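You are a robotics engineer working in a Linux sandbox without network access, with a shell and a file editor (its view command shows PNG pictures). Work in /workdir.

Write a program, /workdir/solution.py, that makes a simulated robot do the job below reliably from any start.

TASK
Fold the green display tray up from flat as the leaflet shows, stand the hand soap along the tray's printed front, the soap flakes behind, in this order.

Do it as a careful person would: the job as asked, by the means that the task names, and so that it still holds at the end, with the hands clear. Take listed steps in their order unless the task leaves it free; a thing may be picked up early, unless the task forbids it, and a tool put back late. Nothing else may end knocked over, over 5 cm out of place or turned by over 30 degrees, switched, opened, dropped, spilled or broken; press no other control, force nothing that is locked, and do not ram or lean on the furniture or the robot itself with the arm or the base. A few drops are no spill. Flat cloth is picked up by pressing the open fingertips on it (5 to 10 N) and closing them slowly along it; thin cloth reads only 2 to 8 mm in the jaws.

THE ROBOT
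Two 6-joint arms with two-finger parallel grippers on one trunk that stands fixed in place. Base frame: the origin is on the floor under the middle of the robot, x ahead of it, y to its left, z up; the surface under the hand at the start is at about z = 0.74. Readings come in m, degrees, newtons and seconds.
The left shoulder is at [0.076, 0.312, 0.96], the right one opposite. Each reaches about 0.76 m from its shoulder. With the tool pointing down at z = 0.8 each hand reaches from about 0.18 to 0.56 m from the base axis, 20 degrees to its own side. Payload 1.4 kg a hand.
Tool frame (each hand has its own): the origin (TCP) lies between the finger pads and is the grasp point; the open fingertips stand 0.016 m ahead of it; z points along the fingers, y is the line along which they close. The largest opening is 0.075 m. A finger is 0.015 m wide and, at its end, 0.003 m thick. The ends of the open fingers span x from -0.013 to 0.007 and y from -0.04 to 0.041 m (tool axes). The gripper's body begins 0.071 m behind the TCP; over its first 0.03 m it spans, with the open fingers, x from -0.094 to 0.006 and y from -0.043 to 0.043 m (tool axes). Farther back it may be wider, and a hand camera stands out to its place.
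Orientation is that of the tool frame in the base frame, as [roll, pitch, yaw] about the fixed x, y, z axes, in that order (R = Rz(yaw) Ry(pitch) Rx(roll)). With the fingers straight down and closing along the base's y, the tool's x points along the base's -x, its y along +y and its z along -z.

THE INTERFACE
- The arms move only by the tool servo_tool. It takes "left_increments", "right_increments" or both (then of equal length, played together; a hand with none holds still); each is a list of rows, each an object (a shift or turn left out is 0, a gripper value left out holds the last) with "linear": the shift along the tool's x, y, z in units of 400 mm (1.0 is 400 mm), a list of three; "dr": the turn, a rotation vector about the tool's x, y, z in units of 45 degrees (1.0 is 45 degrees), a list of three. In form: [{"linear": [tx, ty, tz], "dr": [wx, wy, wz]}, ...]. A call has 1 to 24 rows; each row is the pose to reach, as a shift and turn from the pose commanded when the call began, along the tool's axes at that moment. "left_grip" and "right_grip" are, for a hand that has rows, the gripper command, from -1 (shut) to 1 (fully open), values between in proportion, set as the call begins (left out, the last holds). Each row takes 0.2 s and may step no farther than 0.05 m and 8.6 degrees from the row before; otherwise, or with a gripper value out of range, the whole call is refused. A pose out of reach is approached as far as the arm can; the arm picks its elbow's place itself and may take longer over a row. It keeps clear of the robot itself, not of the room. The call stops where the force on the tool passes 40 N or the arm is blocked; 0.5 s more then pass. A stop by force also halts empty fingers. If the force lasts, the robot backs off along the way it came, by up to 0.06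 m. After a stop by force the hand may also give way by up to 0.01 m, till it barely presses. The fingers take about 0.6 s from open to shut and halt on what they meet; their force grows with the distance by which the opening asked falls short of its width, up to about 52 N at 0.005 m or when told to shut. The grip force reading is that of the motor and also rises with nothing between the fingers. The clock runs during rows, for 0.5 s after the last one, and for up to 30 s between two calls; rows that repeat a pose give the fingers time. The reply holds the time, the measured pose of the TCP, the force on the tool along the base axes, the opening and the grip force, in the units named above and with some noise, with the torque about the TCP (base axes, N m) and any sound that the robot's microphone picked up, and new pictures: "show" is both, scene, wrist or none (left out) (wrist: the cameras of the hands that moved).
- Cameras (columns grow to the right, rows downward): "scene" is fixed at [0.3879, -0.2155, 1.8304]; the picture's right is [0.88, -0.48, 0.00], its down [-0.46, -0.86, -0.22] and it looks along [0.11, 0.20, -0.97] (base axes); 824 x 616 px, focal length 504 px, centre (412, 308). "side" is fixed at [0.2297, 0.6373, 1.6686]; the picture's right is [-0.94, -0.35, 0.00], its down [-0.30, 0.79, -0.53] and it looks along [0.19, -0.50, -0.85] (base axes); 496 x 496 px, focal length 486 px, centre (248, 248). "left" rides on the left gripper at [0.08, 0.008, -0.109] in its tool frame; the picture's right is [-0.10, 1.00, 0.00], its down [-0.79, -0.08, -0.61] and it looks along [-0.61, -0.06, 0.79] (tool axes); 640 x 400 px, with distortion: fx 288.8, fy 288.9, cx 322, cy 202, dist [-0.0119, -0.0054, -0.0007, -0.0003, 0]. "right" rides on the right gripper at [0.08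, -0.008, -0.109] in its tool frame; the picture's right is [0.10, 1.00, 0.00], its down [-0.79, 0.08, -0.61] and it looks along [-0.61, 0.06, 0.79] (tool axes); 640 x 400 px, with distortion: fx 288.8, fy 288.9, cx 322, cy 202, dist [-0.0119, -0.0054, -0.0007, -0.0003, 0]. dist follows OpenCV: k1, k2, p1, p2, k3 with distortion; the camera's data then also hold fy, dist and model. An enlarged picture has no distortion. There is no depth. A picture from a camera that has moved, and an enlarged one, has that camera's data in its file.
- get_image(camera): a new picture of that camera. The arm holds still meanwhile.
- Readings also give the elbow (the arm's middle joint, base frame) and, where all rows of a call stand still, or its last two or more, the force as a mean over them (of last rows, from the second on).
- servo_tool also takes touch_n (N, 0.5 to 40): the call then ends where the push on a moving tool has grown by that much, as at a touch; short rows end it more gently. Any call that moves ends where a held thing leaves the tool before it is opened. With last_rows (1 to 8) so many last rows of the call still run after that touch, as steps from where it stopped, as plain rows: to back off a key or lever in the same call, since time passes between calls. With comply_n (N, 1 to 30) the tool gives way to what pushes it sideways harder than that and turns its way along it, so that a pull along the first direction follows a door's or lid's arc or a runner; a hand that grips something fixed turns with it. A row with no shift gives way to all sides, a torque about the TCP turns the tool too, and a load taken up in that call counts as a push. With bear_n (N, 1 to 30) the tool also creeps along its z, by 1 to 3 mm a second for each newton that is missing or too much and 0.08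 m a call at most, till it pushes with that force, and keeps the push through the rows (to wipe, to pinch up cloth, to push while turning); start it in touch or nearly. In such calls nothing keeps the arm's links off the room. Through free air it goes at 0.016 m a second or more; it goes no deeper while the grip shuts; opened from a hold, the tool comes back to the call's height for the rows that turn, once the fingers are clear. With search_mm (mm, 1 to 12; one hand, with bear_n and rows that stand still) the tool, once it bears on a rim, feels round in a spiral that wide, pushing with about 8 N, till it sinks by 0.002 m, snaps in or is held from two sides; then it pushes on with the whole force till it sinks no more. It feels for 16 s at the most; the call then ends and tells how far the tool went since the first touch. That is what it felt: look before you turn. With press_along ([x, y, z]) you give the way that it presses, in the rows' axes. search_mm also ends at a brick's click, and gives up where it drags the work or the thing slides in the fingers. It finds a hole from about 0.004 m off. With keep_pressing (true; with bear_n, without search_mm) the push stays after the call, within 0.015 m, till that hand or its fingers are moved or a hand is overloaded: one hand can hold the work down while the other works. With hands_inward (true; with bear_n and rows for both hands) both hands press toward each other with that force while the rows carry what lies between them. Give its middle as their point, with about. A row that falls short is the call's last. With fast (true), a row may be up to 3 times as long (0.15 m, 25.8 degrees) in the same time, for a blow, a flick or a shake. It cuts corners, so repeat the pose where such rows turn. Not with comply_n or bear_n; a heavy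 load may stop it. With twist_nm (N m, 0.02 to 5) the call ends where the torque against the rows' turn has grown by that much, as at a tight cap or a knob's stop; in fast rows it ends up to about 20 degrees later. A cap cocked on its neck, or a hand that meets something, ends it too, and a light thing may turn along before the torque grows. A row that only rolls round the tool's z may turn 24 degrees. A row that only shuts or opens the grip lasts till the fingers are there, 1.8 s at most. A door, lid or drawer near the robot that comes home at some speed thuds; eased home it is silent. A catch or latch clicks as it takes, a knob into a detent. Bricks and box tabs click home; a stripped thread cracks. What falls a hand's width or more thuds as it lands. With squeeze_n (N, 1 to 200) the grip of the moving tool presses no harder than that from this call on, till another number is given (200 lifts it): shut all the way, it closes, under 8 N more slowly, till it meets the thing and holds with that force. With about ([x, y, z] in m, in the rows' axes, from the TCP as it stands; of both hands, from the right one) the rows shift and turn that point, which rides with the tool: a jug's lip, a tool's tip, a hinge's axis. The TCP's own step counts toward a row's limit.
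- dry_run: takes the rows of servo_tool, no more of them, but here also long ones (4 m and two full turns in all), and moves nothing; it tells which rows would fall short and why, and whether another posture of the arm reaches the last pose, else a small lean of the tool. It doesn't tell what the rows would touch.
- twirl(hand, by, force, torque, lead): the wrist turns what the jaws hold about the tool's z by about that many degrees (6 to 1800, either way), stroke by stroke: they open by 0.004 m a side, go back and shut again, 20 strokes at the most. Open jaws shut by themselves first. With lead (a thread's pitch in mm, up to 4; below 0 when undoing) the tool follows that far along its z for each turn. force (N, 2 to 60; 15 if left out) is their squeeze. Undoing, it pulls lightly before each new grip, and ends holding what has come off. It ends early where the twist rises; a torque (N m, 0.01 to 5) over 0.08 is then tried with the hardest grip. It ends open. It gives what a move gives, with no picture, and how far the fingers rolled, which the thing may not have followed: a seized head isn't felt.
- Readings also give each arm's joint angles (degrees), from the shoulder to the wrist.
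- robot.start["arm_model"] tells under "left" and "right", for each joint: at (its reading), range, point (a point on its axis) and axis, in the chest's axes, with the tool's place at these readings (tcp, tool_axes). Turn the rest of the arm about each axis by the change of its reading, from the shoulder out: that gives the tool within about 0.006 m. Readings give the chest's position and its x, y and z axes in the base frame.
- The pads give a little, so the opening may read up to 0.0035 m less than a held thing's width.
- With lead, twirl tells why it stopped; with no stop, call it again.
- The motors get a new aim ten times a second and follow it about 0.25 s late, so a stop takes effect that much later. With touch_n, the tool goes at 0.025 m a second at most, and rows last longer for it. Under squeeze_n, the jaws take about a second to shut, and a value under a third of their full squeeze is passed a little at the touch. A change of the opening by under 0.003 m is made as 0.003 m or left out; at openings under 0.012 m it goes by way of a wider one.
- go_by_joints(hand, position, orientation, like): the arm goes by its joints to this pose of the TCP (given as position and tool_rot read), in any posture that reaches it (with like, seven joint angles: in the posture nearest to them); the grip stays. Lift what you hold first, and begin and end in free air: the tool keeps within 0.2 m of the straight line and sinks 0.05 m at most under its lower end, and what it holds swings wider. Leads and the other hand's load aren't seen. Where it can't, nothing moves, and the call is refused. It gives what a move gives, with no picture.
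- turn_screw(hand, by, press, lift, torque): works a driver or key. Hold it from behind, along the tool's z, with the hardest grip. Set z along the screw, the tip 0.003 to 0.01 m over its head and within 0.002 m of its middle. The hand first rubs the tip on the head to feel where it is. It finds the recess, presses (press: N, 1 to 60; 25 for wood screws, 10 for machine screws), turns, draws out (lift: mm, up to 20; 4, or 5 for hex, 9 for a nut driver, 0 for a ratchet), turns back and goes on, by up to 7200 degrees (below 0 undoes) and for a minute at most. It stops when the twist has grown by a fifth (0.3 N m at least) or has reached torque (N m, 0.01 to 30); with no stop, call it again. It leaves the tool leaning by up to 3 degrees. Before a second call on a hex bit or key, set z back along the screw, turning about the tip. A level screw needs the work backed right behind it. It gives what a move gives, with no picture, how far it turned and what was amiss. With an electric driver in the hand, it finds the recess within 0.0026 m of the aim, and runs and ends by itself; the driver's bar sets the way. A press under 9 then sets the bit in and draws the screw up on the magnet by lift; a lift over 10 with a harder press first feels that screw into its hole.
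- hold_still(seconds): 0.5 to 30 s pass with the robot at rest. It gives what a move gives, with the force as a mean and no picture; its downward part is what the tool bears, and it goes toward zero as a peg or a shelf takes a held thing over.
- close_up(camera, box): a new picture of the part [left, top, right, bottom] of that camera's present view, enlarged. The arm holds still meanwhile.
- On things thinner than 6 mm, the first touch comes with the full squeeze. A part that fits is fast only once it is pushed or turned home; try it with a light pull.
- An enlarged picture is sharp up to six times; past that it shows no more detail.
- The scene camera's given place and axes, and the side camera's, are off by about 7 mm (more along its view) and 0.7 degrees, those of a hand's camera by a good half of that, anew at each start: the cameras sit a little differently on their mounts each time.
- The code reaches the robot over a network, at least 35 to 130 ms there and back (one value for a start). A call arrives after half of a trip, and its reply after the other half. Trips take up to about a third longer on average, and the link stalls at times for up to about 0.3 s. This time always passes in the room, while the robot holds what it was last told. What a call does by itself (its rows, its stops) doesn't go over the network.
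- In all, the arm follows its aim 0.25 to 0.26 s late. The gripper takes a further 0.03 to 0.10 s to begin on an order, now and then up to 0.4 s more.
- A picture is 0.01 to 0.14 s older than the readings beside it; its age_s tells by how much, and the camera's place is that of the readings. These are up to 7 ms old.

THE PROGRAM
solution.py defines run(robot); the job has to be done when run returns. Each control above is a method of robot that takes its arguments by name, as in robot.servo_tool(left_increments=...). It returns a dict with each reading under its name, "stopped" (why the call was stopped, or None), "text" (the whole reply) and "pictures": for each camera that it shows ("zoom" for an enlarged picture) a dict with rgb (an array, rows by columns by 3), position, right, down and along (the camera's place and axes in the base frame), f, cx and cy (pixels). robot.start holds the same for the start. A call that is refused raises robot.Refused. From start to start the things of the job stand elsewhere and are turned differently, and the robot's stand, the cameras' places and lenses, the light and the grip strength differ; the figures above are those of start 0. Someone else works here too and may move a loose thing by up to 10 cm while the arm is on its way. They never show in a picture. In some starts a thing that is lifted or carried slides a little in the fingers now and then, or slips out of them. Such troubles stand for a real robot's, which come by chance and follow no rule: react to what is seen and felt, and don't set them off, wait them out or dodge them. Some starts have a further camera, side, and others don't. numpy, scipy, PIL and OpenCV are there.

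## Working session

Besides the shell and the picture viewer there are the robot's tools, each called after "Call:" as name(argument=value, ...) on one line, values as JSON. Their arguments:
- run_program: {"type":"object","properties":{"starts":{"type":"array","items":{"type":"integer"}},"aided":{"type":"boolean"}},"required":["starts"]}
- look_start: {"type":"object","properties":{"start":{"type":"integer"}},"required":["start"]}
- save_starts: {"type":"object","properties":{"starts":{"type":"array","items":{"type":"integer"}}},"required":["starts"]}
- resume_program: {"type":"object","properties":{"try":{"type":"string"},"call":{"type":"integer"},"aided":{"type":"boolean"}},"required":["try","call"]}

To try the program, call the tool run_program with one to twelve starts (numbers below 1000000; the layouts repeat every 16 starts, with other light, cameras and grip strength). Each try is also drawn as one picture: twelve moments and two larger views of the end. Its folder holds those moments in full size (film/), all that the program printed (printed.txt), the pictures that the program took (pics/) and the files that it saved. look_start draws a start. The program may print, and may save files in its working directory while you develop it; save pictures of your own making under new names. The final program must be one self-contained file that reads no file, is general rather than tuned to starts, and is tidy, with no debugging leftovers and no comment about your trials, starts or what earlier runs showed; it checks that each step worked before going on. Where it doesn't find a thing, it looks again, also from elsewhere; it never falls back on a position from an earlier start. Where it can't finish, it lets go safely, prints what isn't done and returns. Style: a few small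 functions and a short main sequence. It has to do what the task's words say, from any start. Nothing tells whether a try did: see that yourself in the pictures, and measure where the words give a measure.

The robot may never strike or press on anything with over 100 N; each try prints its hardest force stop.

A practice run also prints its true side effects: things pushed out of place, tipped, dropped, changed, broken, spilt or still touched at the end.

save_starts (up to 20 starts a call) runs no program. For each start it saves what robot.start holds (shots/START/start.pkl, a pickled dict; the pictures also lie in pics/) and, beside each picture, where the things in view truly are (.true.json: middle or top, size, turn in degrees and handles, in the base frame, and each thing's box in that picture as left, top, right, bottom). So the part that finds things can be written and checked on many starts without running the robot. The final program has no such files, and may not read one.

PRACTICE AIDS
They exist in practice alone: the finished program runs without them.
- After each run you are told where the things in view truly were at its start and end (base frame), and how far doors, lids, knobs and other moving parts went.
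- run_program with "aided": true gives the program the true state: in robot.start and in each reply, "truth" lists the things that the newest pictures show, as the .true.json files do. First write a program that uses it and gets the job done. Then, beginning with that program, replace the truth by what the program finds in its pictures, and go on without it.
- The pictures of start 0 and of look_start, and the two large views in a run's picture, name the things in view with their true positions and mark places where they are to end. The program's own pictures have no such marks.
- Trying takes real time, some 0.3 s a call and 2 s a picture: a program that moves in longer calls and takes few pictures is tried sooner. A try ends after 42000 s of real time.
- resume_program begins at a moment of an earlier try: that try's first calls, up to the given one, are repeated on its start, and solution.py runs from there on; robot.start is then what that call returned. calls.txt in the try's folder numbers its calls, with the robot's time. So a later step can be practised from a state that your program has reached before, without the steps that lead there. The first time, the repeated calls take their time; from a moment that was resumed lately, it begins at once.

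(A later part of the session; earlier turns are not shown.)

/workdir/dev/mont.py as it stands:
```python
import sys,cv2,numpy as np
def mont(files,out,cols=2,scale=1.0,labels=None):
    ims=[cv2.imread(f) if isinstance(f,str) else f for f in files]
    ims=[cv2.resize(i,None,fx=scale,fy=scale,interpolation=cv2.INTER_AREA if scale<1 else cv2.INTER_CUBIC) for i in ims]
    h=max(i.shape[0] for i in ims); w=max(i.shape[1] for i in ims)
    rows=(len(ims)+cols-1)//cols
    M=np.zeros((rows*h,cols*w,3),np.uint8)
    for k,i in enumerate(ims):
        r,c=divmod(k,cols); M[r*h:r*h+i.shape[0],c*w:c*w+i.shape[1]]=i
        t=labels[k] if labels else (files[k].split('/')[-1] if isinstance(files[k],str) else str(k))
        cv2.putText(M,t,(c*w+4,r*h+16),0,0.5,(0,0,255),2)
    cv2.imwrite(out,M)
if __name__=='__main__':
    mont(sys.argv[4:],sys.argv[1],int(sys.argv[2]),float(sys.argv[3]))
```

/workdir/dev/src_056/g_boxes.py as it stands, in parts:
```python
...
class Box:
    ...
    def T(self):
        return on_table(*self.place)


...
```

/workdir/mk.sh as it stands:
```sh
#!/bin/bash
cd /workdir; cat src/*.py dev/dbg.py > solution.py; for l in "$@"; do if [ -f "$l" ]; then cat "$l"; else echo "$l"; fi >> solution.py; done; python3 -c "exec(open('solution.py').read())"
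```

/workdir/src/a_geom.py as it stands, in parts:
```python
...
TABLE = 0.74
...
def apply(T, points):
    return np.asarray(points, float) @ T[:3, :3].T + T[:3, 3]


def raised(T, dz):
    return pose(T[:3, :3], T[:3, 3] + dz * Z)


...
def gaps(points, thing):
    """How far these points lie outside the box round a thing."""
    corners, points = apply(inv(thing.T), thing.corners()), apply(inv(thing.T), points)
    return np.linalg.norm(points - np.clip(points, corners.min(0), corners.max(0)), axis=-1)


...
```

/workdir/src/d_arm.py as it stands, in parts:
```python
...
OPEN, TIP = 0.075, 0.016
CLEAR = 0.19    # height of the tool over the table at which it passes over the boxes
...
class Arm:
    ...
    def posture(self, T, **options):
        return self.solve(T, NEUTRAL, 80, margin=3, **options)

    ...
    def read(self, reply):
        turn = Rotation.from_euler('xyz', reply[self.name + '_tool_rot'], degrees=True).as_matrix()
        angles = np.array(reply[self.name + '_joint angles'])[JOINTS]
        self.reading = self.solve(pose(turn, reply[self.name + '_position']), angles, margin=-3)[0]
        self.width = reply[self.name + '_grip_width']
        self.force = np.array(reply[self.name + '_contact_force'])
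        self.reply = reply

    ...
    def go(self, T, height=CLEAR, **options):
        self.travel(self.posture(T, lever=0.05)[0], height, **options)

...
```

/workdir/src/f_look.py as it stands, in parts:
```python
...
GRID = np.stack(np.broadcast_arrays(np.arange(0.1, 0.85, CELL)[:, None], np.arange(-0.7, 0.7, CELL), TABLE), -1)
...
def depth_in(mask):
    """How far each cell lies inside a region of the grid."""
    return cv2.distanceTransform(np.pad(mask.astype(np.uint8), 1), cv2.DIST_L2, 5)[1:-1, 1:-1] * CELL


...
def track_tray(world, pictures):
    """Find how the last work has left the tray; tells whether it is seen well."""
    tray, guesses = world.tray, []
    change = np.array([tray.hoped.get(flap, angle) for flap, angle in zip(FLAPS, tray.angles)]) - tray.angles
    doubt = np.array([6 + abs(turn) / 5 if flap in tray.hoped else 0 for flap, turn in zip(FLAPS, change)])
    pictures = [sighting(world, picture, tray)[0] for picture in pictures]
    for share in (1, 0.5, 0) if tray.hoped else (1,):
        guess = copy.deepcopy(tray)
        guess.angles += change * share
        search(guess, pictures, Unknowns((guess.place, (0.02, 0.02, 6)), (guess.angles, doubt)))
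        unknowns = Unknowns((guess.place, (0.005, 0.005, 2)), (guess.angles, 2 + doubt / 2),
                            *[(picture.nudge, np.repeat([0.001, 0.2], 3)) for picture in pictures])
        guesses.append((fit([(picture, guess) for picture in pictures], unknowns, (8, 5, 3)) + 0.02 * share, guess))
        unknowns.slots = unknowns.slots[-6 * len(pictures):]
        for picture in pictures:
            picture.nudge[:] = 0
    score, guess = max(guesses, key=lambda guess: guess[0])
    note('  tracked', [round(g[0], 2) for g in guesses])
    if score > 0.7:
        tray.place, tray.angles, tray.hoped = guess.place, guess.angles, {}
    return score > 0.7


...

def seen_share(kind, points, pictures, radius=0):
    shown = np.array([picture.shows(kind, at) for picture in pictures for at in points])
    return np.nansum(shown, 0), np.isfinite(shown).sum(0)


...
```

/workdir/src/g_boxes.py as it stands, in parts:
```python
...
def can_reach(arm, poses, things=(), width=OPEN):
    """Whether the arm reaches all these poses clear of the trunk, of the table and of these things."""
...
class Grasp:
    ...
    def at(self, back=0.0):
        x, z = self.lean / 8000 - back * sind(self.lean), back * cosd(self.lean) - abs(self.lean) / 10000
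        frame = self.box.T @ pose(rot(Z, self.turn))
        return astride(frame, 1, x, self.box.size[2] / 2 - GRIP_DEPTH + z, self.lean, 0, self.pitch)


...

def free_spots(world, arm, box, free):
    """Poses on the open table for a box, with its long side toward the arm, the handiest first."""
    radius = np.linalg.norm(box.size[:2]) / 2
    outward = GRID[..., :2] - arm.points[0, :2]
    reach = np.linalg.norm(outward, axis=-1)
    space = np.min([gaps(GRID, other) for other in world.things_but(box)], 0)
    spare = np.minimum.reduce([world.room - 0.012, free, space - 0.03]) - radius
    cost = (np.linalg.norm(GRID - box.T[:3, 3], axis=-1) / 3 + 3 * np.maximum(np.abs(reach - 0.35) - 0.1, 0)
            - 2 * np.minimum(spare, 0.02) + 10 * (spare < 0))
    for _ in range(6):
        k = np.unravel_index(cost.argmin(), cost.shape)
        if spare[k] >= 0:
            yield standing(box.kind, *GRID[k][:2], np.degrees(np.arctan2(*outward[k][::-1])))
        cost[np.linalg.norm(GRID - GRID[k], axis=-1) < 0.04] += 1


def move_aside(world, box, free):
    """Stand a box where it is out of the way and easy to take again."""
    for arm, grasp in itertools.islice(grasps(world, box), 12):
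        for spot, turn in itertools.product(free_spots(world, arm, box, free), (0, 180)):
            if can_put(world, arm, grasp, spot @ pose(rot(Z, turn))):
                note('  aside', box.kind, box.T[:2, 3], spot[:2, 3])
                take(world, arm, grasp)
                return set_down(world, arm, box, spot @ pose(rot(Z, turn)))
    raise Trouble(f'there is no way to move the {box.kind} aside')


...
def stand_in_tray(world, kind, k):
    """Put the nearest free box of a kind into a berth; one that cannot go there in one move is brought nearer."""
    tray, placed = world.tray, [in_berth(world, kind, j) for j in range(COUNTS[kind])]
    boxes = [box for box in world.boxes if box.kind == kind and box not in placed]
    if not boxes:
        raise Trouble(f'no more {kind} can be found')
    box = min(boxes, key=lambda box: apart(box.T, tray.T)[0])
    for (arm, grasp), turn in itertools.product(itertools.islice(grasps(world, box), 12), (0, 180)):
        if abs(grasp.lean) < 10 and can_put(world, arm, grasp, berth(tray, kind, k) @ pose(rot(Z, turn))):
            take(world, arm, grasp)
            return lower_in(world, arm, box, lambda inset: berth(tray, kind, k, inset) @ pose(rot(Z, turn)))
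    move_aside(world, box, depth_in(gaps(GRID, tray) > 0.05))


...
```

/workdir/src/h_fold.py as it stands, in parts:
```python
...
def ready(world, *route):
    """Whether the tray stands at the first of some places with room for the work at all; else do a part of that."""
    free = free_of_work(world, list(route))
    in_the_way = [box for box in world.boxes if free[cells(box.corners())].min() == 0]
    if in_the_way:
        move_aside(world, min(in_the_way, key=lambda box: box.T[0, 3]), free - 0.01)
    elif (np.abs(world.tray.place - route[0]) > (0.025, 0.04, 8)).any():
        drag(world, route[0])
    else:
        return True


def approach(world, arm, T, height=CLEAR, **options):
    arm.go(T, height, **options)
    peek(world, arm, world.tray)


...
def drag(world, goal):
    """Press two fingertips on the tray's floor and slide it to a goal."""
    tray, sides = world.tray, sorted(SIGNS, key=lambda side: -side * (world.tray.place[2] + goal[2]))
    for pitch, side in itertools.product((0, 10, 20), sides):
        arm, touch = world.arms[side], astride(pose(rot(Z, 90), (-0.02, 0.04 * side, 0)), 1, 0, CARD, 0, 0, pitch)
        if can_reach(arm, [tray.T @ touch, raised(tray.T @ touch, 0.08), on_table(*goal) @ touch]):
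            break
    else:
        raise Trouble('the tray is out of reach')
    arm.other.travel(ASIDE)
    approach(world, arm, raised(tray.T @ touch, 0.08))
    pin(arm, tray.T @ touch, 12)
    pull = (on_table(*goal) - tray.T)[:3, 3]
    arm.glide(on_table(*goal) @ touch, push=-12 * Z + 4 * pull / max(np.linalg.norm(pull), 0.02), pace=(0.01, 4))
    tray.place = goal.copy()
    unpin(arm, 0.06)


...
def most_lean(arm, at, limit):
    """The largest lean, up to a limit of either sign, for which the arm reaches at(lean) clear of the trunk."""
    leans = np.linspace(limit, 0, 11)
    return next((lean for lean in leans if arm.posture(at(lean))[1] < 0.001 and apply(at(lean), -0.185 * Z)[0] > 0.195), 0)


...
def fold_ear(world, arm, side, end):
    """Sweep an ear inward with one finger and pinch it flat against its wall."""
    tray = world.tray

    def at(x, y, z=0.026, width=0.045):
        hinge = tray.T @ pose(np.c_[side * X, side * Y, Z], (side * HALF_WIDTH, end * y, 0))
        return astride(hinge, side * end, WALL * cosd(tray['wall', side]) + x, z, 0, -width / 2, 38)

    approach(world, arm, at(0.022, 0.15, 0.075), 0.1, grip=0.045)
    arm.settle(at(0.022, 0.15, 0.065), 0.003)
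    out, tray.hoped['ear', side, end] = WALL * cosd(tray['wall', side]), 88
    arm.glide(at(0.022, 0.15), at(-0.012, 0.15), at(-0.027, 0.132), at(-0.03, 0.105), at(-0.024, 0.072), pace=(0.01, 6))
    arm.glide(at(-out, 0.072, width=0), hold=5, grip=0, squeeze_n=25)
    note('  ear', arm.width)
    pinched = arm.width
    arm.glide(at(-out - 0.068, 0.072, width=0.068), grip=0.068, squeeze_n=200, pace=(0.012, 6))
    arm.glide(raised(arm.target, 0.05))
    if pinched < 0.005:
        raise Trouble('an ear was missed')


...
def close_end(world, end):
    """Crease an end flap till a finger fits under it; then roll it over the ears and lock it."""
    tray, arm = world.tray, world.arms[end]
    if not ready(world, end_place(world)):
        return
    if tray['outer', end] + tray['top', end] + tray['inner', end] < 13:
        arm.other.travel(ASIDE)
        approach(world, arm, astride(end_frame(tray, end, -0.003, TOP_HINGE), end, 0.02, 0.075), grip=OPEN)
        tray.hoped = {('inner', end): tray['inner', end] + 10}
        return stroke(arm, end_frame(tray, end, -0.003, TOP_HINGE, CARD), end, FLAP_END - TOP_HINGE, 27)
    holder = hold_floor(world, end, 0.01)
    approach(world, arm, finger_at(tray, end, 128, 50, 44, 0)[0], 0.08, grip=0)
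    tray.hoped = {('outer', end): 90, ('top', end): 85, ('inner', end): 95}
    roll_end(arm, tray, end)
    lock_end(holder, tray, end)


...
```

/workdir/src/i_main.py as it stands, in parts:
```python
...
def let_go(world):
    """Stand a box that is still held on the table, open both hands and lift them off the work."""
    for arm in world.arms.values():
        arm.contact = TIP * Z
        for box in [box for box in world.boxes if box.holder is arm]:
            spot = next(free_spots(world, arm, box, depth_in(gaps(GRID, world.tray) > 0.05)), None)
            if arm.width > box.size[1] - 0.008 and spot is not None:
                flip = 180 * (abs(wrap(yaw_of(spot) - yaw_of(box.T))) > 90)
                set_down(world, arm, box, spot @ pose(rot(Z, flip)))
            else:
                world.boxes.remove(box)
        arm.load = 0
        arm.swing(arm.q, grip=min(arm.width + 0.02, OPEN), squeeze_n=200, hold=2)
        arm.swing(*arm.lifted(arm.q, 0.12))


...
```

```bash
cd /workdir && python3 - <<'E'
def sub(p,*pairs):
    s=open(p).read()
    for a,b in pairs:
        assert a in s,(p,a); s=s.replace(a,b)
    open(p,'w').write(s)
sub('src/f_look.py',("        unknowns.slots = unknowns.slots[-6 * len(pictures):]\n",""),("def seen_share(kind, points, pictures, radius=0)","def seen_share(kind, points, pictures)"))
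sub('src/g_boxes.py',('''def free_spots(world, arm, box, free):
    """Poses on the open table for a box, with its long side toward the arm, the handiest first."""
''','''def free_spots(world, arm, box, free=None):
    """Poses on the open table for a box, with its long side toward the arm, the handiest first.

    With `free`, each cell's distance from the work, they lie near the box; without it, near the tray.
    """
    near = box.T[:3, 3]
    if free is None:
        free, near = gaps(GRID, world.tray) - 0.05, (0.45, 0.25 * arm.side, TABLE)
'''),("np.linalg.norm(GRID - box.T[:3, 3], axis=-1) / 3 + 3 * np.maximum(np.abs(reach - 0.35) - 0.1, 0)","np.linalg.norm(GRID - near, axis=-1) / 3 + 3 * np.maximum(np.abs(reach - 0.37) - 0.08, 0)"),
("def move_aside(world, box, free):","def move_aside(world, box, free=None):"),("    move_aside(world, box, depth_in(gaps(GRID, tray) > 0.05))","    move_aside(world, box)"))
sub('src/i_main.py',("free_spots(world, arm, box, depth_in(gaps(GRID, world.tray) > 0.05))","free_spots(world, arm, box)"))
sub('src/h_fold.py',("def approach(world, arm, T, height=CLEAR, **options):\n    arm.go(T, height, **options)","def approach(world, arm, T, grip):\n    arm.go(T, grip=grip)"),
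("raised(tray.T @ touch, 0.08))\n    pin","raised(tray.T @ touch, 0.08), grip=OPEN)\n    pin"),("0.075), 0.1, grip=0.045","0.075), grip=0.045"),("[0], 0.08, grip=0)","[0], grip=0)"),
("> (0.025, 0.04, 8)","> (0.025, 0.025, 8)"),
('''    leans = np.linspace(limit, 0, 11)
    return next((lean for lean in leans if arm.posture(at(lean))[1] < 0.001 and apply(at(lean), -0.185 * Z)[0] > 0.195), 0)''','''    return next((lean for lean in np.linspace(limit, 0, 11) if can_reach(arm, [at(lean)])), 0)'''))
E
cat > /tmp/sub.py <<'E'
def sub(p,*pairs):
    p='/workdir/'+p; s=open(p).read()
    for a,b in pairs:
        assert a in s,(p,a); s=s.replace(a,b)
    open(p,'w').write(s)
E
cp /tmp/sub.py dev/sub.py; python3 dev/mock2.py 9 12 4 | cut -c1-600; ./mk.sh
```

```text
9 front -1 OK 7s [0.3  0.45]>[0.3  0.52] sL(90,0,0) [ 0.42 -0.27]>[ 0.42 -0.53] fR(90,0,0) [0.44 0.37]>[0.44 0.52] sL(-90,0,0) [ 0.53 -0.17]>[ 0.27 -0.52] fR(-90,15,0) [0.54 0.3 ]>[0.38 0.62] sL(90,15,0) sL(-90,15,0) sL(90,0,0) sL(90,0,0) [ 0.27 -0.52]>[ 0.45 -0.25] fR(-90,0,0) fR(-90,30,0) fR(90,15,0) {}
12 front 1 OK 7s [0.42 0.28]>[0.43 0.52] sL(90,0,0) [ 0.54 -0.37]>[ 0.33 -0.54] fR(90,15,0) [0.55 0.21]>[0.3  0.52] sL(90,15,0) [0.56 0.12]>[0.57 0.34] sL(90,30,0) sL(90,15,0) sL(90,15,0) sL(90,0,0) fR(90,15,0) fR(90,15,0) {'raise the near wall': 0.01}
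4 front -1 OK 7s [0.28 0.13]>[0.31 0.52] sL(90,0,0) [0.3  0.24]>[0.45 0.52] sL(90,0,0) [ 0.36 -0.47]>[ 0.35 -0.53] fR(90,0,0) [ 0.48 -0.44]>[ 0.49 -0.51] fR(90,15,0) [0.48 0.29]>[0.57 0.3 ] sL(90,15,0) sL(90,15,0) sL(90,0,0) sL(90,0,0) fR(90,30,0) fR(90,15,0) {}
```

Call:
run_program(starts=[9], aided=true)

```text
start 9: the program ran to its end; ended at 821 s after 338 calls; force stops 0; side effects: none; picture: runs/061_start9/film.png
truly, at the start (base frame, m): green display tray middle [0.363, 0.035, 0.741], turned -83.0 degrees; hand soap box middle [0.301, 0.449, 0.78], turned 45.0 degrees; hand soap box middle [0.436, 0.372, 0.78], turned 161.0 degrees; hand soap box middle [0.543, 0.295, 0.78], turned -22.0 degrees; soap flakes box middle [0.421, -0.271, 0.802], turned 110.0 degrees; soap flakes box middle [0.526, -0.168, 0.802], turned -174.0 degrees; green display tray right inner wall middle [0.386, -0.158, 0.741], turned to 0.0 degrees (shut 90.0, open 0.0); green display tray left inner wall middle [0.341, 0.227, 0.741], turned to 0.0 degrees (shut 90.0, open 0.0); green display tray right wall top middle [0.383, -0.129, 0.741], turned to 0.0 degrees (shut 90.0, open 0.0); green display tray right front ear middle [0.293, -0.107, 0.741], turned to 0.0 degrees (shut 90.0, open 0.0); green display tray left wall top middle [0.344, 0.198, 0.741], turned to 0.0 degrees (shut 90.0, open 0.0); green display tray right outer wall middle [0.379, -0.1, 0.741], turned to 0.0 degrees (shut 90.0, open 0.0); green display tray left outer wall middle [0.348, 0.169, 0.741], turned to 0.0 degrees (shut 90.0, open 0.0)
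truly, at the end (base frame, m): green display tray middle [0.368, 0.002, 0.741], turned -78.0 degrees; hand soap box middle [0.304, 0.52, 0.78], turned 43.0 degrees; hand soap box middle [0.435, 0.524, 0.78], turned -149.0 degrees; hand soap box middle [0.375, 0.609, 0.78], turned 45.0 degrees; soap flakes box middle [0.425, -0.522, 0.802], turned -33.0 degrees; soap flakes box middle [0.279, -0.519, 0.802], turned 132.0 degrees; green display tray left inner wall middle [0.329, 0.193, 0.742], turned to -0.0 degrees (shut 90.0, open 0.0); green display tray right inner wall middle [0.407, -0.188, 0.742], turned to 0.0 degrees (shut 90.0, open 0.0); green display tray left wall top middle [0.335, 0.164, 0.742], turned to -0.0 degrees (shut 90.0, open 0.0); green display tray left back ear middle [0.426, 0.149, 0.742], turned to 0.0 degrees (shut 90.0, open 0.0); green display tray right wall top middle [0.401, -0.159, 0.742], turned to 0.0 degrees (shut 90.0, open 0.0); green display tray left outer wall middle [0.341, 0.135, 0.742], turned to 0.0 degrees (shut 90.0, open 0.0); green display tray right outer wall middle [0.395, -0.13, 0.742], turned to 0.0 degrees (shut 90.0, open 0.0); green display tray right front ear middle [0.309, -0.144, 0.742], turned to 0.0 degrees (shut 90.0, open 0.0); green display tray right back ear middle [0.479, -0.109, 0.742], turned to 0.0 degrees (shut 90.0, open 0.0); green display tray left front ear middle [0.256, 0.114, 0.742], turned to 0.0 degrees (shut 90.0, open 0.0)
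truly, parts that move: green display tray right inner wall turns from 90 (shut) to 0 (open) degrees: 0 at the start, 0 to 0 on the way, 0 at the end; green display tray left inner wall turns from 90 (shut) to 0 (open) degrees: 0 at the start, 0 to 0 on the way, -0 at the end; green display tray right wall top turns from 90 (shut) to 0 (open) degrees: 0 at the start, 0 to 0 on the way, 0 at the end; green display tray right front ear turns from 90 (shut) to 0 (open) degrees: 0 at the start, 0 to 0 on the way, 0 at the end; green display tray left wall top turns from 90 (shut) to 0 (open) degrees: 0 at the start, 0 to 0 on the way, -0 at the end; green display tray right outer wall turns from 90 (shut) to 0 (open) degrees: 0 at the start, 0 to 0 on the way, 0 at the end; green display tray left outer wall turns from 90 (shut) to 0 (open) degrees: 0 at the start, 0 to 0 on the way, 0 at the end; green display tray left back ear turns from 90 (shut) to 0 (open) degrees: 0 at the start, 0 to 0 on the way, 0 at the end
se the near wall
  peek 153 l 0.99 tip [ 1.6 -0.   1.4] tray [-0.2 -1.8  0. ]
  tracked [np.float64(1.0)]
[157] 367s 0.373,-0.003,8 err 1,-5,-0.1
== raise the near wall
  peek 169 l 0.98 tip [1.5 0.5 1.4] tray [-1.3 -2.3 -0.1]
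  tracked [np.float64(1.01)]
[174] 404s 0.369,-0.003,10 err 1,-5,-0.2
== raise the near wall
  peek 186 l 0.98 tip [1.4 0.5 1.5] tray [-0.8 -2.3 -0.1]
  tracked [np.float64(1.0)]
[191] 441s 0.369,-0.003,10 err 1,-5,0.2
== raise the near wall
  peek 203 l 0.98 tip [1.8 0.3 1.4] tray [-0.9 -2.3 -0.1]
  tracked [np.float64(1.0)]
[210] 479s 0.370,-0.002,10 err 2,-5,-0.7
== raise the near wall
  peek 222 l 0.98 tip [2.  0.2 1.3] tray [-1.  -2.3  0. ]
  tracked [np.float64(1.0)]
  box flakes [np.float64(0.48), np.float64(0.44), np.float64(0.46), np.float64(0.32), np.float64(0.25), np.float64(0.44)]
  box flakes [np.float64(0.44), np.float64(0.49), np.float64(0.48), np.float64(0.29), np.float64(0.43), np.float64(0.46)]
[226] 542s 0.369,-0.002,11 err 1,-5,-0.3
== raise the near wall
  aside flakes [ 0.2767 -0.4963] [ 0.27  -0.555]
  peek 250 r 0.32 tip [0. 0. 0.] tray [0. 0. 0.] [0. 0. 0. 0. 0. 0.]
Trouble: the flakes is not where it was
  tracked [np.float64(1.0)]
  box flakes [np.float64(0.46), np.float64(0.38), np.float64(0.49), np.float64(0.36), np.float64(0.79), np.float64(0.32)]
  box flakes [np.float64(0.82), np.float64(0.88), np.float64(0.79), np.float64(0.64), np.float64(0.63), np.float64(0.7)]
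[254] 604s 0.369,-0.003,11 err 1,-6,-0.4
== raise the near wall
  peek 280 l 0.98 tip [1.4 0.1 1.3] tray [-0.2 -1.3  0.2]
  tracked [np.float64(1.0)]
[284] 645s 0.369,-0.003,11 err 1,-6,0.0
== raise the near wall
  peek 296 l 0.98 tip [1.6 0.2 1.5] tray [-0.7 -2.1 -0. ]
  tracked [np.float64(1.01)]
[300] 679s 0.370,-0.003,11 err 2,-6,-0.8
== raise the near wall
  peek 312 l 0.98 tip [1.7 0.3 1.2] tray [-0.7 -2.2 -0. ]
  tracked [np.float64(1.0)]
  box flakes [np.float64(0.1), np.float64(0.13), np.float64(0.42), np.float64(0.19), np.float64(0.21), np.float64(0.28)]
  box flakes [np.float64(0.44), np.float64(0.44), np.float64(0.35), np.float64(0.76), np.float64(0.43), np.float64(0.41)]
[316] 748s 0.369,-0.002,11 err 1,-4,-0.8
Not done: raise the near wall; raise the far wall; find the printed front; fold the left ears in; fold the right ears in; roll the left end over; roll the right end over; stand soap box 1 in the tray; stand soap box 2 in the tray; stand soap box 3 in the tray; stand flakes box 1 in the tray; stand flakes box 2 in the tray
```

```bash
cd /workdir && head -c 3800 runs/061_start9/printed.txt | sed 's/np.float64//g'; sed -n 1,3p runs/061_start9/calls.txt | cut -c1-200; sed -n 150,160p runs/061_start9/calls.txt | cut -c1-200; ls runs/061_start9/pics | head -30
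```

```text
calibrated 0.98 [-0.3  0.9 -0.4 -0.5 -2.1  0.2] [-0.1  0.4  0.2  0.4  2.6  1. ]
  box soap [(0.88), (0.39), (0.56), (0.52), (0.41), (0.86)]
  box soap [(0.85), (0.36), (0.53), (0.44), (0.38), (0.87)]
  box soap [(0.45), (0.92), (0.93), (0.47), (0.59), (0.69)]
  box soap [(0.9), (0.43), (0.51), (0.53), (0.42), (0.73)]
  box soap [(0.85), (0.74), (0.42), (0.51), (0.45), (0.38)]
  box soap [(0.92), (0.77), (0.62), (0.68), (0.65), (0.92)]
  box flakes [(0.87), (0.61), (0.15), (0.32), (0.17), (0.28)]
  box flakes [(0.17), (0.14), (0.18), (0.37), (0.83), (0.23)]
  box flakes [(0.86), (0.57), (0.35), (0.3), (0.26), (0.4)]
  box flakes [(0.87), (0.38), (0.25), (0.25), (0.23), (0.37)]
edge 0.195 s[0.55 0.29] s[0.44 0.37] s[0.31 0.44] f[ 0.53 -0.17] f[ 0.42 -0.28]
  tracked [(0.99)]
[33] 84s 0.365,0.030,6 err 2,-5,-0.7
== raise the near wall
  aside soap [0.3058 0.443 ] [0.305 0.52 ]
  peek 43 l 1.00 tip [-0.2 -2.1  1.2] tray [0. 0. 0.] [ 0.   5.1  0.   0.   0.  -1.2]
  grip 90 0 0 0.0518
  peek 51 l 0.98 tip [-0. -0. -0.] tray [0. 0. 0.] [ 1.7 -0.  -1.  -0.3  0.4 -0.4]
  tracked [(1.0)]
[54] 131s 0.365,0.030,6 err 2,-5,-0.7
== raise the near wall
  aside flakes [ 0.4201 -0.276 ] [ 0.42  -0.535]
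  peek 65 r 0.76 tip [ 2.7 -4.1  2.6] tray [0. 0. 0.] [-7.7 -0.3  0.   0.   0.  -1. ]
  grip 90 0 0 0.055
  peek 74 r 0.80 tip [ 0. -0.  0.] tray [0. 0. 0.] [-0.   0.1 -1.5  0.1  2.3  0.3]
  tracked [(1.0)]
[77] 184s 0.365,0.030,6 err 2,-5,-0.7
== raise the near wall
  aside soap [0.4399 0.3687] [0.44 0.52]
  peek 88 l 1.00 tip [-1.8 -0.   2.1] tray [0. 0. 0.] [ 5.1 -0.2  0.   0.   0.   1.2]
  grip -90 0 0 0.0518
  peek 94 l 1.00 tip [-0.  0.  0.] tray [0. 0. 0.] [-3.5 -0.1 -2.   0.2 -0.6 -0.1]
  tracked [(1.0)]
[97] 232s 0.365,0.029,6 err 2,-6,-0.8
== raise the near wall
  aside flakes [ 0.5261 -0.1741] [ 0.27  -0.525]
  peek 108 r 1.00 tip [2.  1.  1.9] tray [0. 0. 0.] [ 2.1 -3.3  0.   0.   0.   0.3]
  grip 90 15 0 0.055
  peek 117 r 0.94 tip [-0. -0.  0.] tray [0. 0. 0.] [-0.7  0.2 -5.7 -0.1  0.8  0.2]
  tracked [(1.0)]
[120] 282s 0.365,0.030,6 err 2,-5,-0.7
== raise the near wall
  aside soap [0.5456 0.2888] [0.38 0.61]
  peek 131 l 1.00 tip [ 1.1 -0.4  3.1] tray [0. 0. 0.] [-0.3  2.8  0.   0.   0.  -0.3]
  grip 90 15 0 0.0518
  peek 138 l 0.73 tip [0. 0. 0.] tray [0. 0. 0.] [ 1.3  0.1 -1.8 -0.  -0.2 -0.1]
  tracked [(1.0)]
[141] 329s 0.365,0.030,6 err 2,-5,-0.7
== raise the near wall
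  peek 153 l 0.99 tip [ 1.6 -0.   1.4] tray [-0.2 -1.8  0. ]
  tracked [(1.0)]
[157] 367s 0.373,-0.003,8 err 1,-5,-0.1
== raise the near wall
  peek 169 l 0.98 tip [1.5 0.5 1.4] tray [-1.3 -2.3 -0.1]
  tracked [(1.01)]
[174] 404s 0.369,-0.003,10 err 1,-5,-0.2
== raise the near wall
  peek 186 l 0.98 tip [1.4 0.5 1.5] tray [-0.8 -2.3 -0.1]
  tracked [(1.0)]
[191] 441s 0.369,-0.003,10 err 1,-5,0.2
== raise the near wall
  peek 203 l 0.98 tip [1.8 0.3 1.4] tray [-0.9 -2.3 -0.1]
  tracked [(1.0)]
[210] 479s 0.370,-0.002,10 err 2,-5,-0.7
== raise the near wall
  peek 222 l 0.98 tip [2.  0.2 1.3] tray [-1.  -2.3  0. ]
  tracked [(1.0)]
  box flakes [(0.48), np.floa1 0.8 s go_by_joints
2 1.6 s go_by_joints
3 7.0 s servo_tool
150 353.8 s servo_tool
151 359.2 s servo_tool
152 359.9 s servo_tool
153 360.0 s get_image
154 361.8 s servo_tool
155 363.6 s servo_tool
156 365.6 s servo_tool
157 367.5 s servo_tool
158 372.9 s servo_tool
159 374.5 s servo_tool
160 379.9 s servo_tool
000_left.json
000_left.png
000_right.json
000_right.png
000_scene.json
000_scene.png
000_side.json
000_side.png
009_scene.json
009_scene.png
013_left.json
013_left.png
015_left.json
015_left.png
019_right.json
019_right.png
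021_right.json
021_right.png
024_left.json
024_left.png
026_left.json
026_left.png
029_left.json
029_left.png
031_left.json
031_left.png
034_right.json
034_right.png
036_right.json
036_right.png
```

```bash
cd /workdir && ls runs/061_start9/pics/*.png | wc -l; grep -c get_image runs/061_start9/calls.txt; grep -n get_image runs/061_start9/calls.txt | head -4; ls runs/061_start9/pics/ | grep png | awk -F_ '$1>226 && $1<262' | tr '\n' ' '; df -h . | tail -1; cd runs/061_start9/pics; python3 /workdir/dev/mont.py /workdir/v/a.png 3 0.7 $(ls | grep png | awk -F_ '$1>226 && $1<262' | head -9)
```

```text
96
92
7:7 14.0 s get_image
10:10 20.2 s get_image
12:12 24.3 s get_image
15:15 30.6 s get_image
229_left.png 230_right.png 231_scene.png 236_left.png 249_left.png 250_right.png 251_scene.png 256_left.png /dev/vda        252G  3.2G   78G   4% /
```

View /workdir/v/a.png

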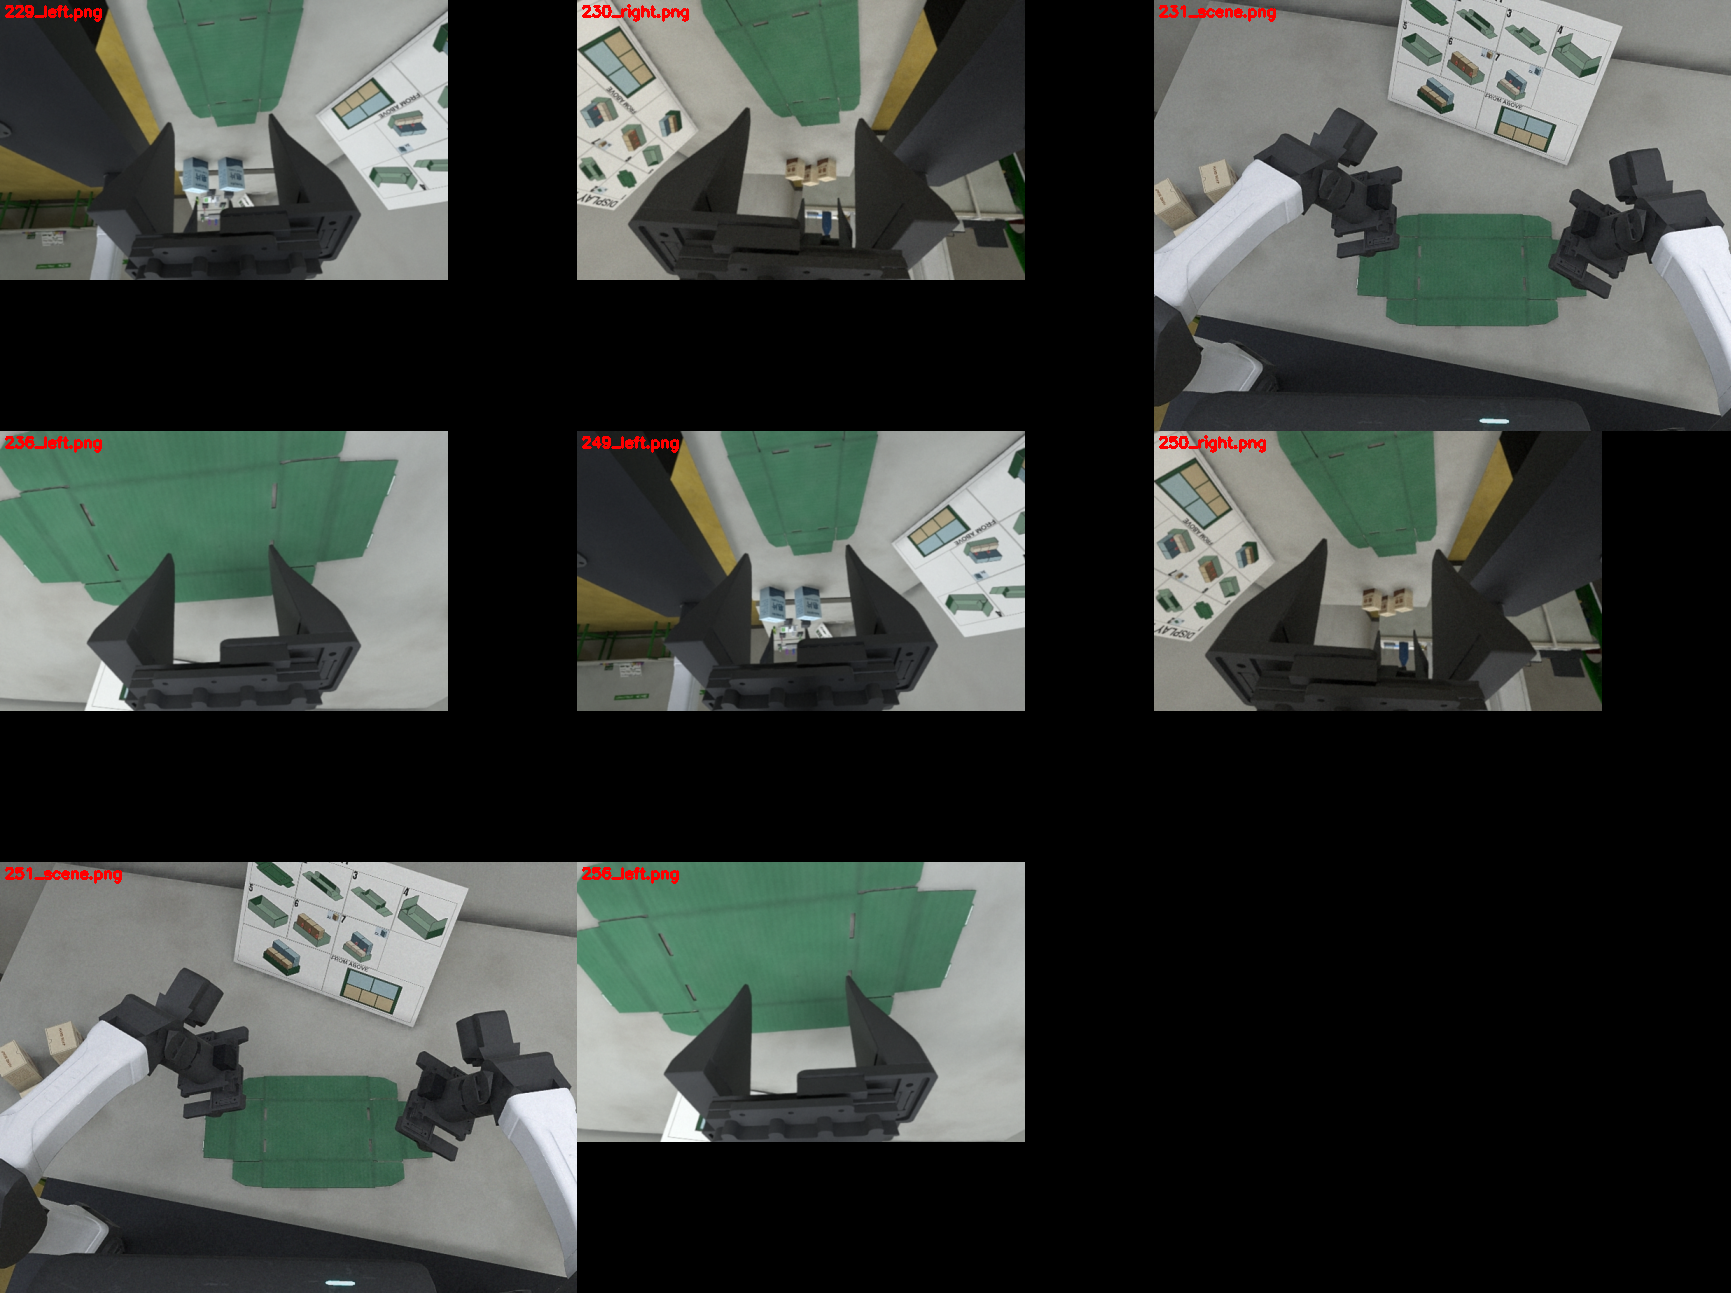

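```bash
cd /workdir && wc -l src/*.py && cat mk.sh && cat src/a_geom.py src/b_blank.py
```

```text
   99 src/a_geom.py
   74 src/b_blank.py
  182 src/c_vision.py
  235 src/d_arm.py
  112 src/e_tray.py
  287 src/f_look.py
  215 src/g_boxes.py
  253 src/h_fold.py
   84 src/i_main.py
 1541 total
#!/bin/bash
cd /workdir; cat src/*.py dev/dbg.py > solution.py; for l in "$@"; do if [ -f "$l" ]; then cat "$l"; else echo "$l"; fi >> solution.py; done; python3 -c "exec(open('solution.py').read())"
"""Fold the display tray from its flat blank and stand the soap and the soap flakes in it."""
import copy
import itertools

import cv2
import numpy as np
from scipy.spatial.transform import Rotation

X, Y, Z = np.eye(3)
TABLE = 0.74
SIGNS = (1, -1)


class Trouble(Exception):
    """A step that cannot be carried out."""


# ---------------------------------------------------------------- geometry

def sind(deg):
    return np.sin(np.radians(deg))


def cosd(deg):
    return np.cos(np.radians(deg))


def wrap(deg, period=360):
    return (deg + period / 2) % period - period / 2


def unit(v):
    return np.asarray(v, float) / np.linalg.norm(v)


def rot(axis, deg):
    return cv2.Rodrigues(np.asarray(axis, float) * np.radians(deg))[0]


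def rotvec(R):
    return Rotation.from_matrix(R).as_rotvec()


def pose(R=np.eye(3), p=(0, 0, 0)):
    T = np.eye(4)
    T[:3, :3], T[:3, 3] = R, p
    return T


def on_table(x, y, yaw):
    return pose(rot(Z, yaw), (x, y, TABLE))


def yaw_of(T):
    return np.degrees(np.arctan2(T[1, 0], T[0, 0]))


def inv(T):
    return pose(T[:3, :3].T, -T[:3, :3].T @ T[:3, 3])


def apply(T, points):
    return np.asarray(points, float) @ T[:3, :3].T + T[:3, 3]


def raised(T, dz):
    return pose(T[:3, :3], T[:3, 3] + dz * Z)


def nudged(T, x):
    """A pose shifted by x[:3] and turned in place by x[3:] degrees."""
    return pose(rot(x[3:], 1) @ T[:3, :3], T[:3, 3] + x[:3])


def blend(A, B, s):
    turn = cv2.Rodrigues(rotvec(A[:3, :3].T @ B[:3, :3]) * s)[0]
    return pose(A[:3, :3] @ turn, A[:3, 3] + (B[:3, 3] - A[:3, 3]) * s)


def apart(A, B):
    """Distance in metres and in degrees between two poses."""
    return np.array([np.linalg.norm(A[:3, 3] - B[:3, 3]),
                     np.degrees(np.linalg.norm(rotvec(A[:3, :3].T @ B[:3, :3])))])


def cuboid(*spans):
    return np.array(list(itertools.product(*spans)), float)


def gaps(points, thing):
    """How far these points lie outside the box round a thing."""
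    corners, points = apply(inv(thing.T), thing.corners()), apply(inv(thing.T), points)
    return np.linalg.norm(points - np.clip(points, corners.min(0), corners.max(0)), axis=-1)


def clearance(parts, things):
    """The least gap between some convex parts and some things."""
    points = np.vstack([(part[:, None] + part).reshape(-1, 3) / 2 for part in parts])
    return min(gaps(points, thing).min() for thing in things)


# ---------------------------------------------------------------- the blank
# Tray frame: origin on the table under the floor's middle, x across the tray, y along it.
# A flap is named by its kind and by the signs of the sides that it lies on.

CARD = 0.003
HALF_WIDTH, HALF_LENGTH, WALL = 0.0615, 0.1084, 0.052
EAR_HINGE, TOP_HINGE, INNER_HINGE, FLAP_END = 0.105, 0.1613, 0.1681, 0.2184


def rectangle(x0, x1, y0, y1):
    return np.array([(x0, y0), (x1, y0), (x1, y1), (x0, y1)], float)


def blank_panels():
    """Each panel's parent, hinge point, hinge axis and outline, as they lie flat."""
    panels = {'floor': (None, None, None, rectangle(-HALF_WIDTH, HALF_WIDTH, -HALF_LENGTH, HALF_LENGTH))}
    ear = np.array([(112, 105), (109.7, 136), (96.3, 161.5), (67, 161.5), (64, 158), (64, 105)]) / 1000
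    inner = np.array([(-0.0587, INNER_HINGE), (0.0587, INNER_HINGE), (0.0558, FLAP_END), (-0.0558, FLAP_END)])
    for s in SIGNS:
        panels['wall', s] = ('floor', s * HALF_WIDTH * X, -s * Y,
                             rectangle(HALF_WIDTH, HALF_WIDTH + WALL, -0.1054, 0.1054) * (s, 1))
    for e in SIGNS:
        for s in SIGNS:
            panels['ear', s, e] = (('wall', s), e * EAR_HINGE * Y, e * X, ear * (s, e))
        panels['outer', e] = ('floor', e * HALF_LENGTH * Y, e * X,
                              rectangle(-0.0628, 0.0628, HALF_LENGTH, TOP_HINGE) * (1, e))
        panels['top', e] = (('outer', e), e * TOP_HINGE * Y, e * X,
                            rectangle(-0.0587, 0.0587, TOP_HINGE, INNER_HINGE) * (1, e))
        panels['inner', e] = (('top', e), e * INNER_HINGE * Y, e * X, inner * (1, e))
    return panels


PANELS = blank_panels()
FLAPS = list(PANELS)[1:]
SLOTS = [rectangle(0.0195, 0.045, 0.0992, 0.1037) * (s, e) for s in SIGNS for e in SIGNS]


def panel_poses(angles):
    """Where each panel's middle plane stands in the tray frame, given the angles of the flaps."""
    poses = {'floor': pose(p=CARD / 2 * Z)}
    for name, angle in zip(FLAPS, angles):
        parent, point, axis, _ = PANELS[name]
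        R = rot(axis, angle)
        poses[name] = poses[parent] @ pose(R, point - R @ point)
    return np.array(list(poses.values()))


def inside(outline, points):
    """Which of the plane points lie in a convex outline."""
    along = np.roll(outline, -1, 0) - outline
    d = points[:, None] - outline
    cross = along[:, 0] * d[..., 1] - along[:, 1] * d[..., 0]
    return (cross >= 0).all(1) | (cross <= 0).all(1)


def rim(outline, outward=1):
    """Rows of x, y and the outward direction, every 4 mm along an outline."""
    rows = []
    for a, b in zip(outline, np.roll(outline, -1, 0)):
        n = max(1, round(np.linalg.norm(b - a) / 0.004))
        out = unit([b[1] - a[1], a[0] - b[0]])
        out *= outward * np.sign(out @ (a - outline.mean(0)))
        rows += [np.r_[a + (b - a) * (k + 0.5) / n, out] for k in range(n)]
    return rows


OUTLINES = [panel[3] for panel in PANELS.values()]
CORNERS = np.array([np.pad(np.pad(outline, ((0, 6 - len(outline)), (0, 0)), 'edge'), ((0, 0), (0, 1)))
                    for outline in OUTLINES])
RIMS = [(k, row) for k, outline in enumerate(OUTLINES) for row in rim(outline)]
RIMS += [(0, row) for slot in SLOTS for row in rim(slot, -1)]
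RIM_PANEL, RIM = map(np.array, zip(*RIMS))
```

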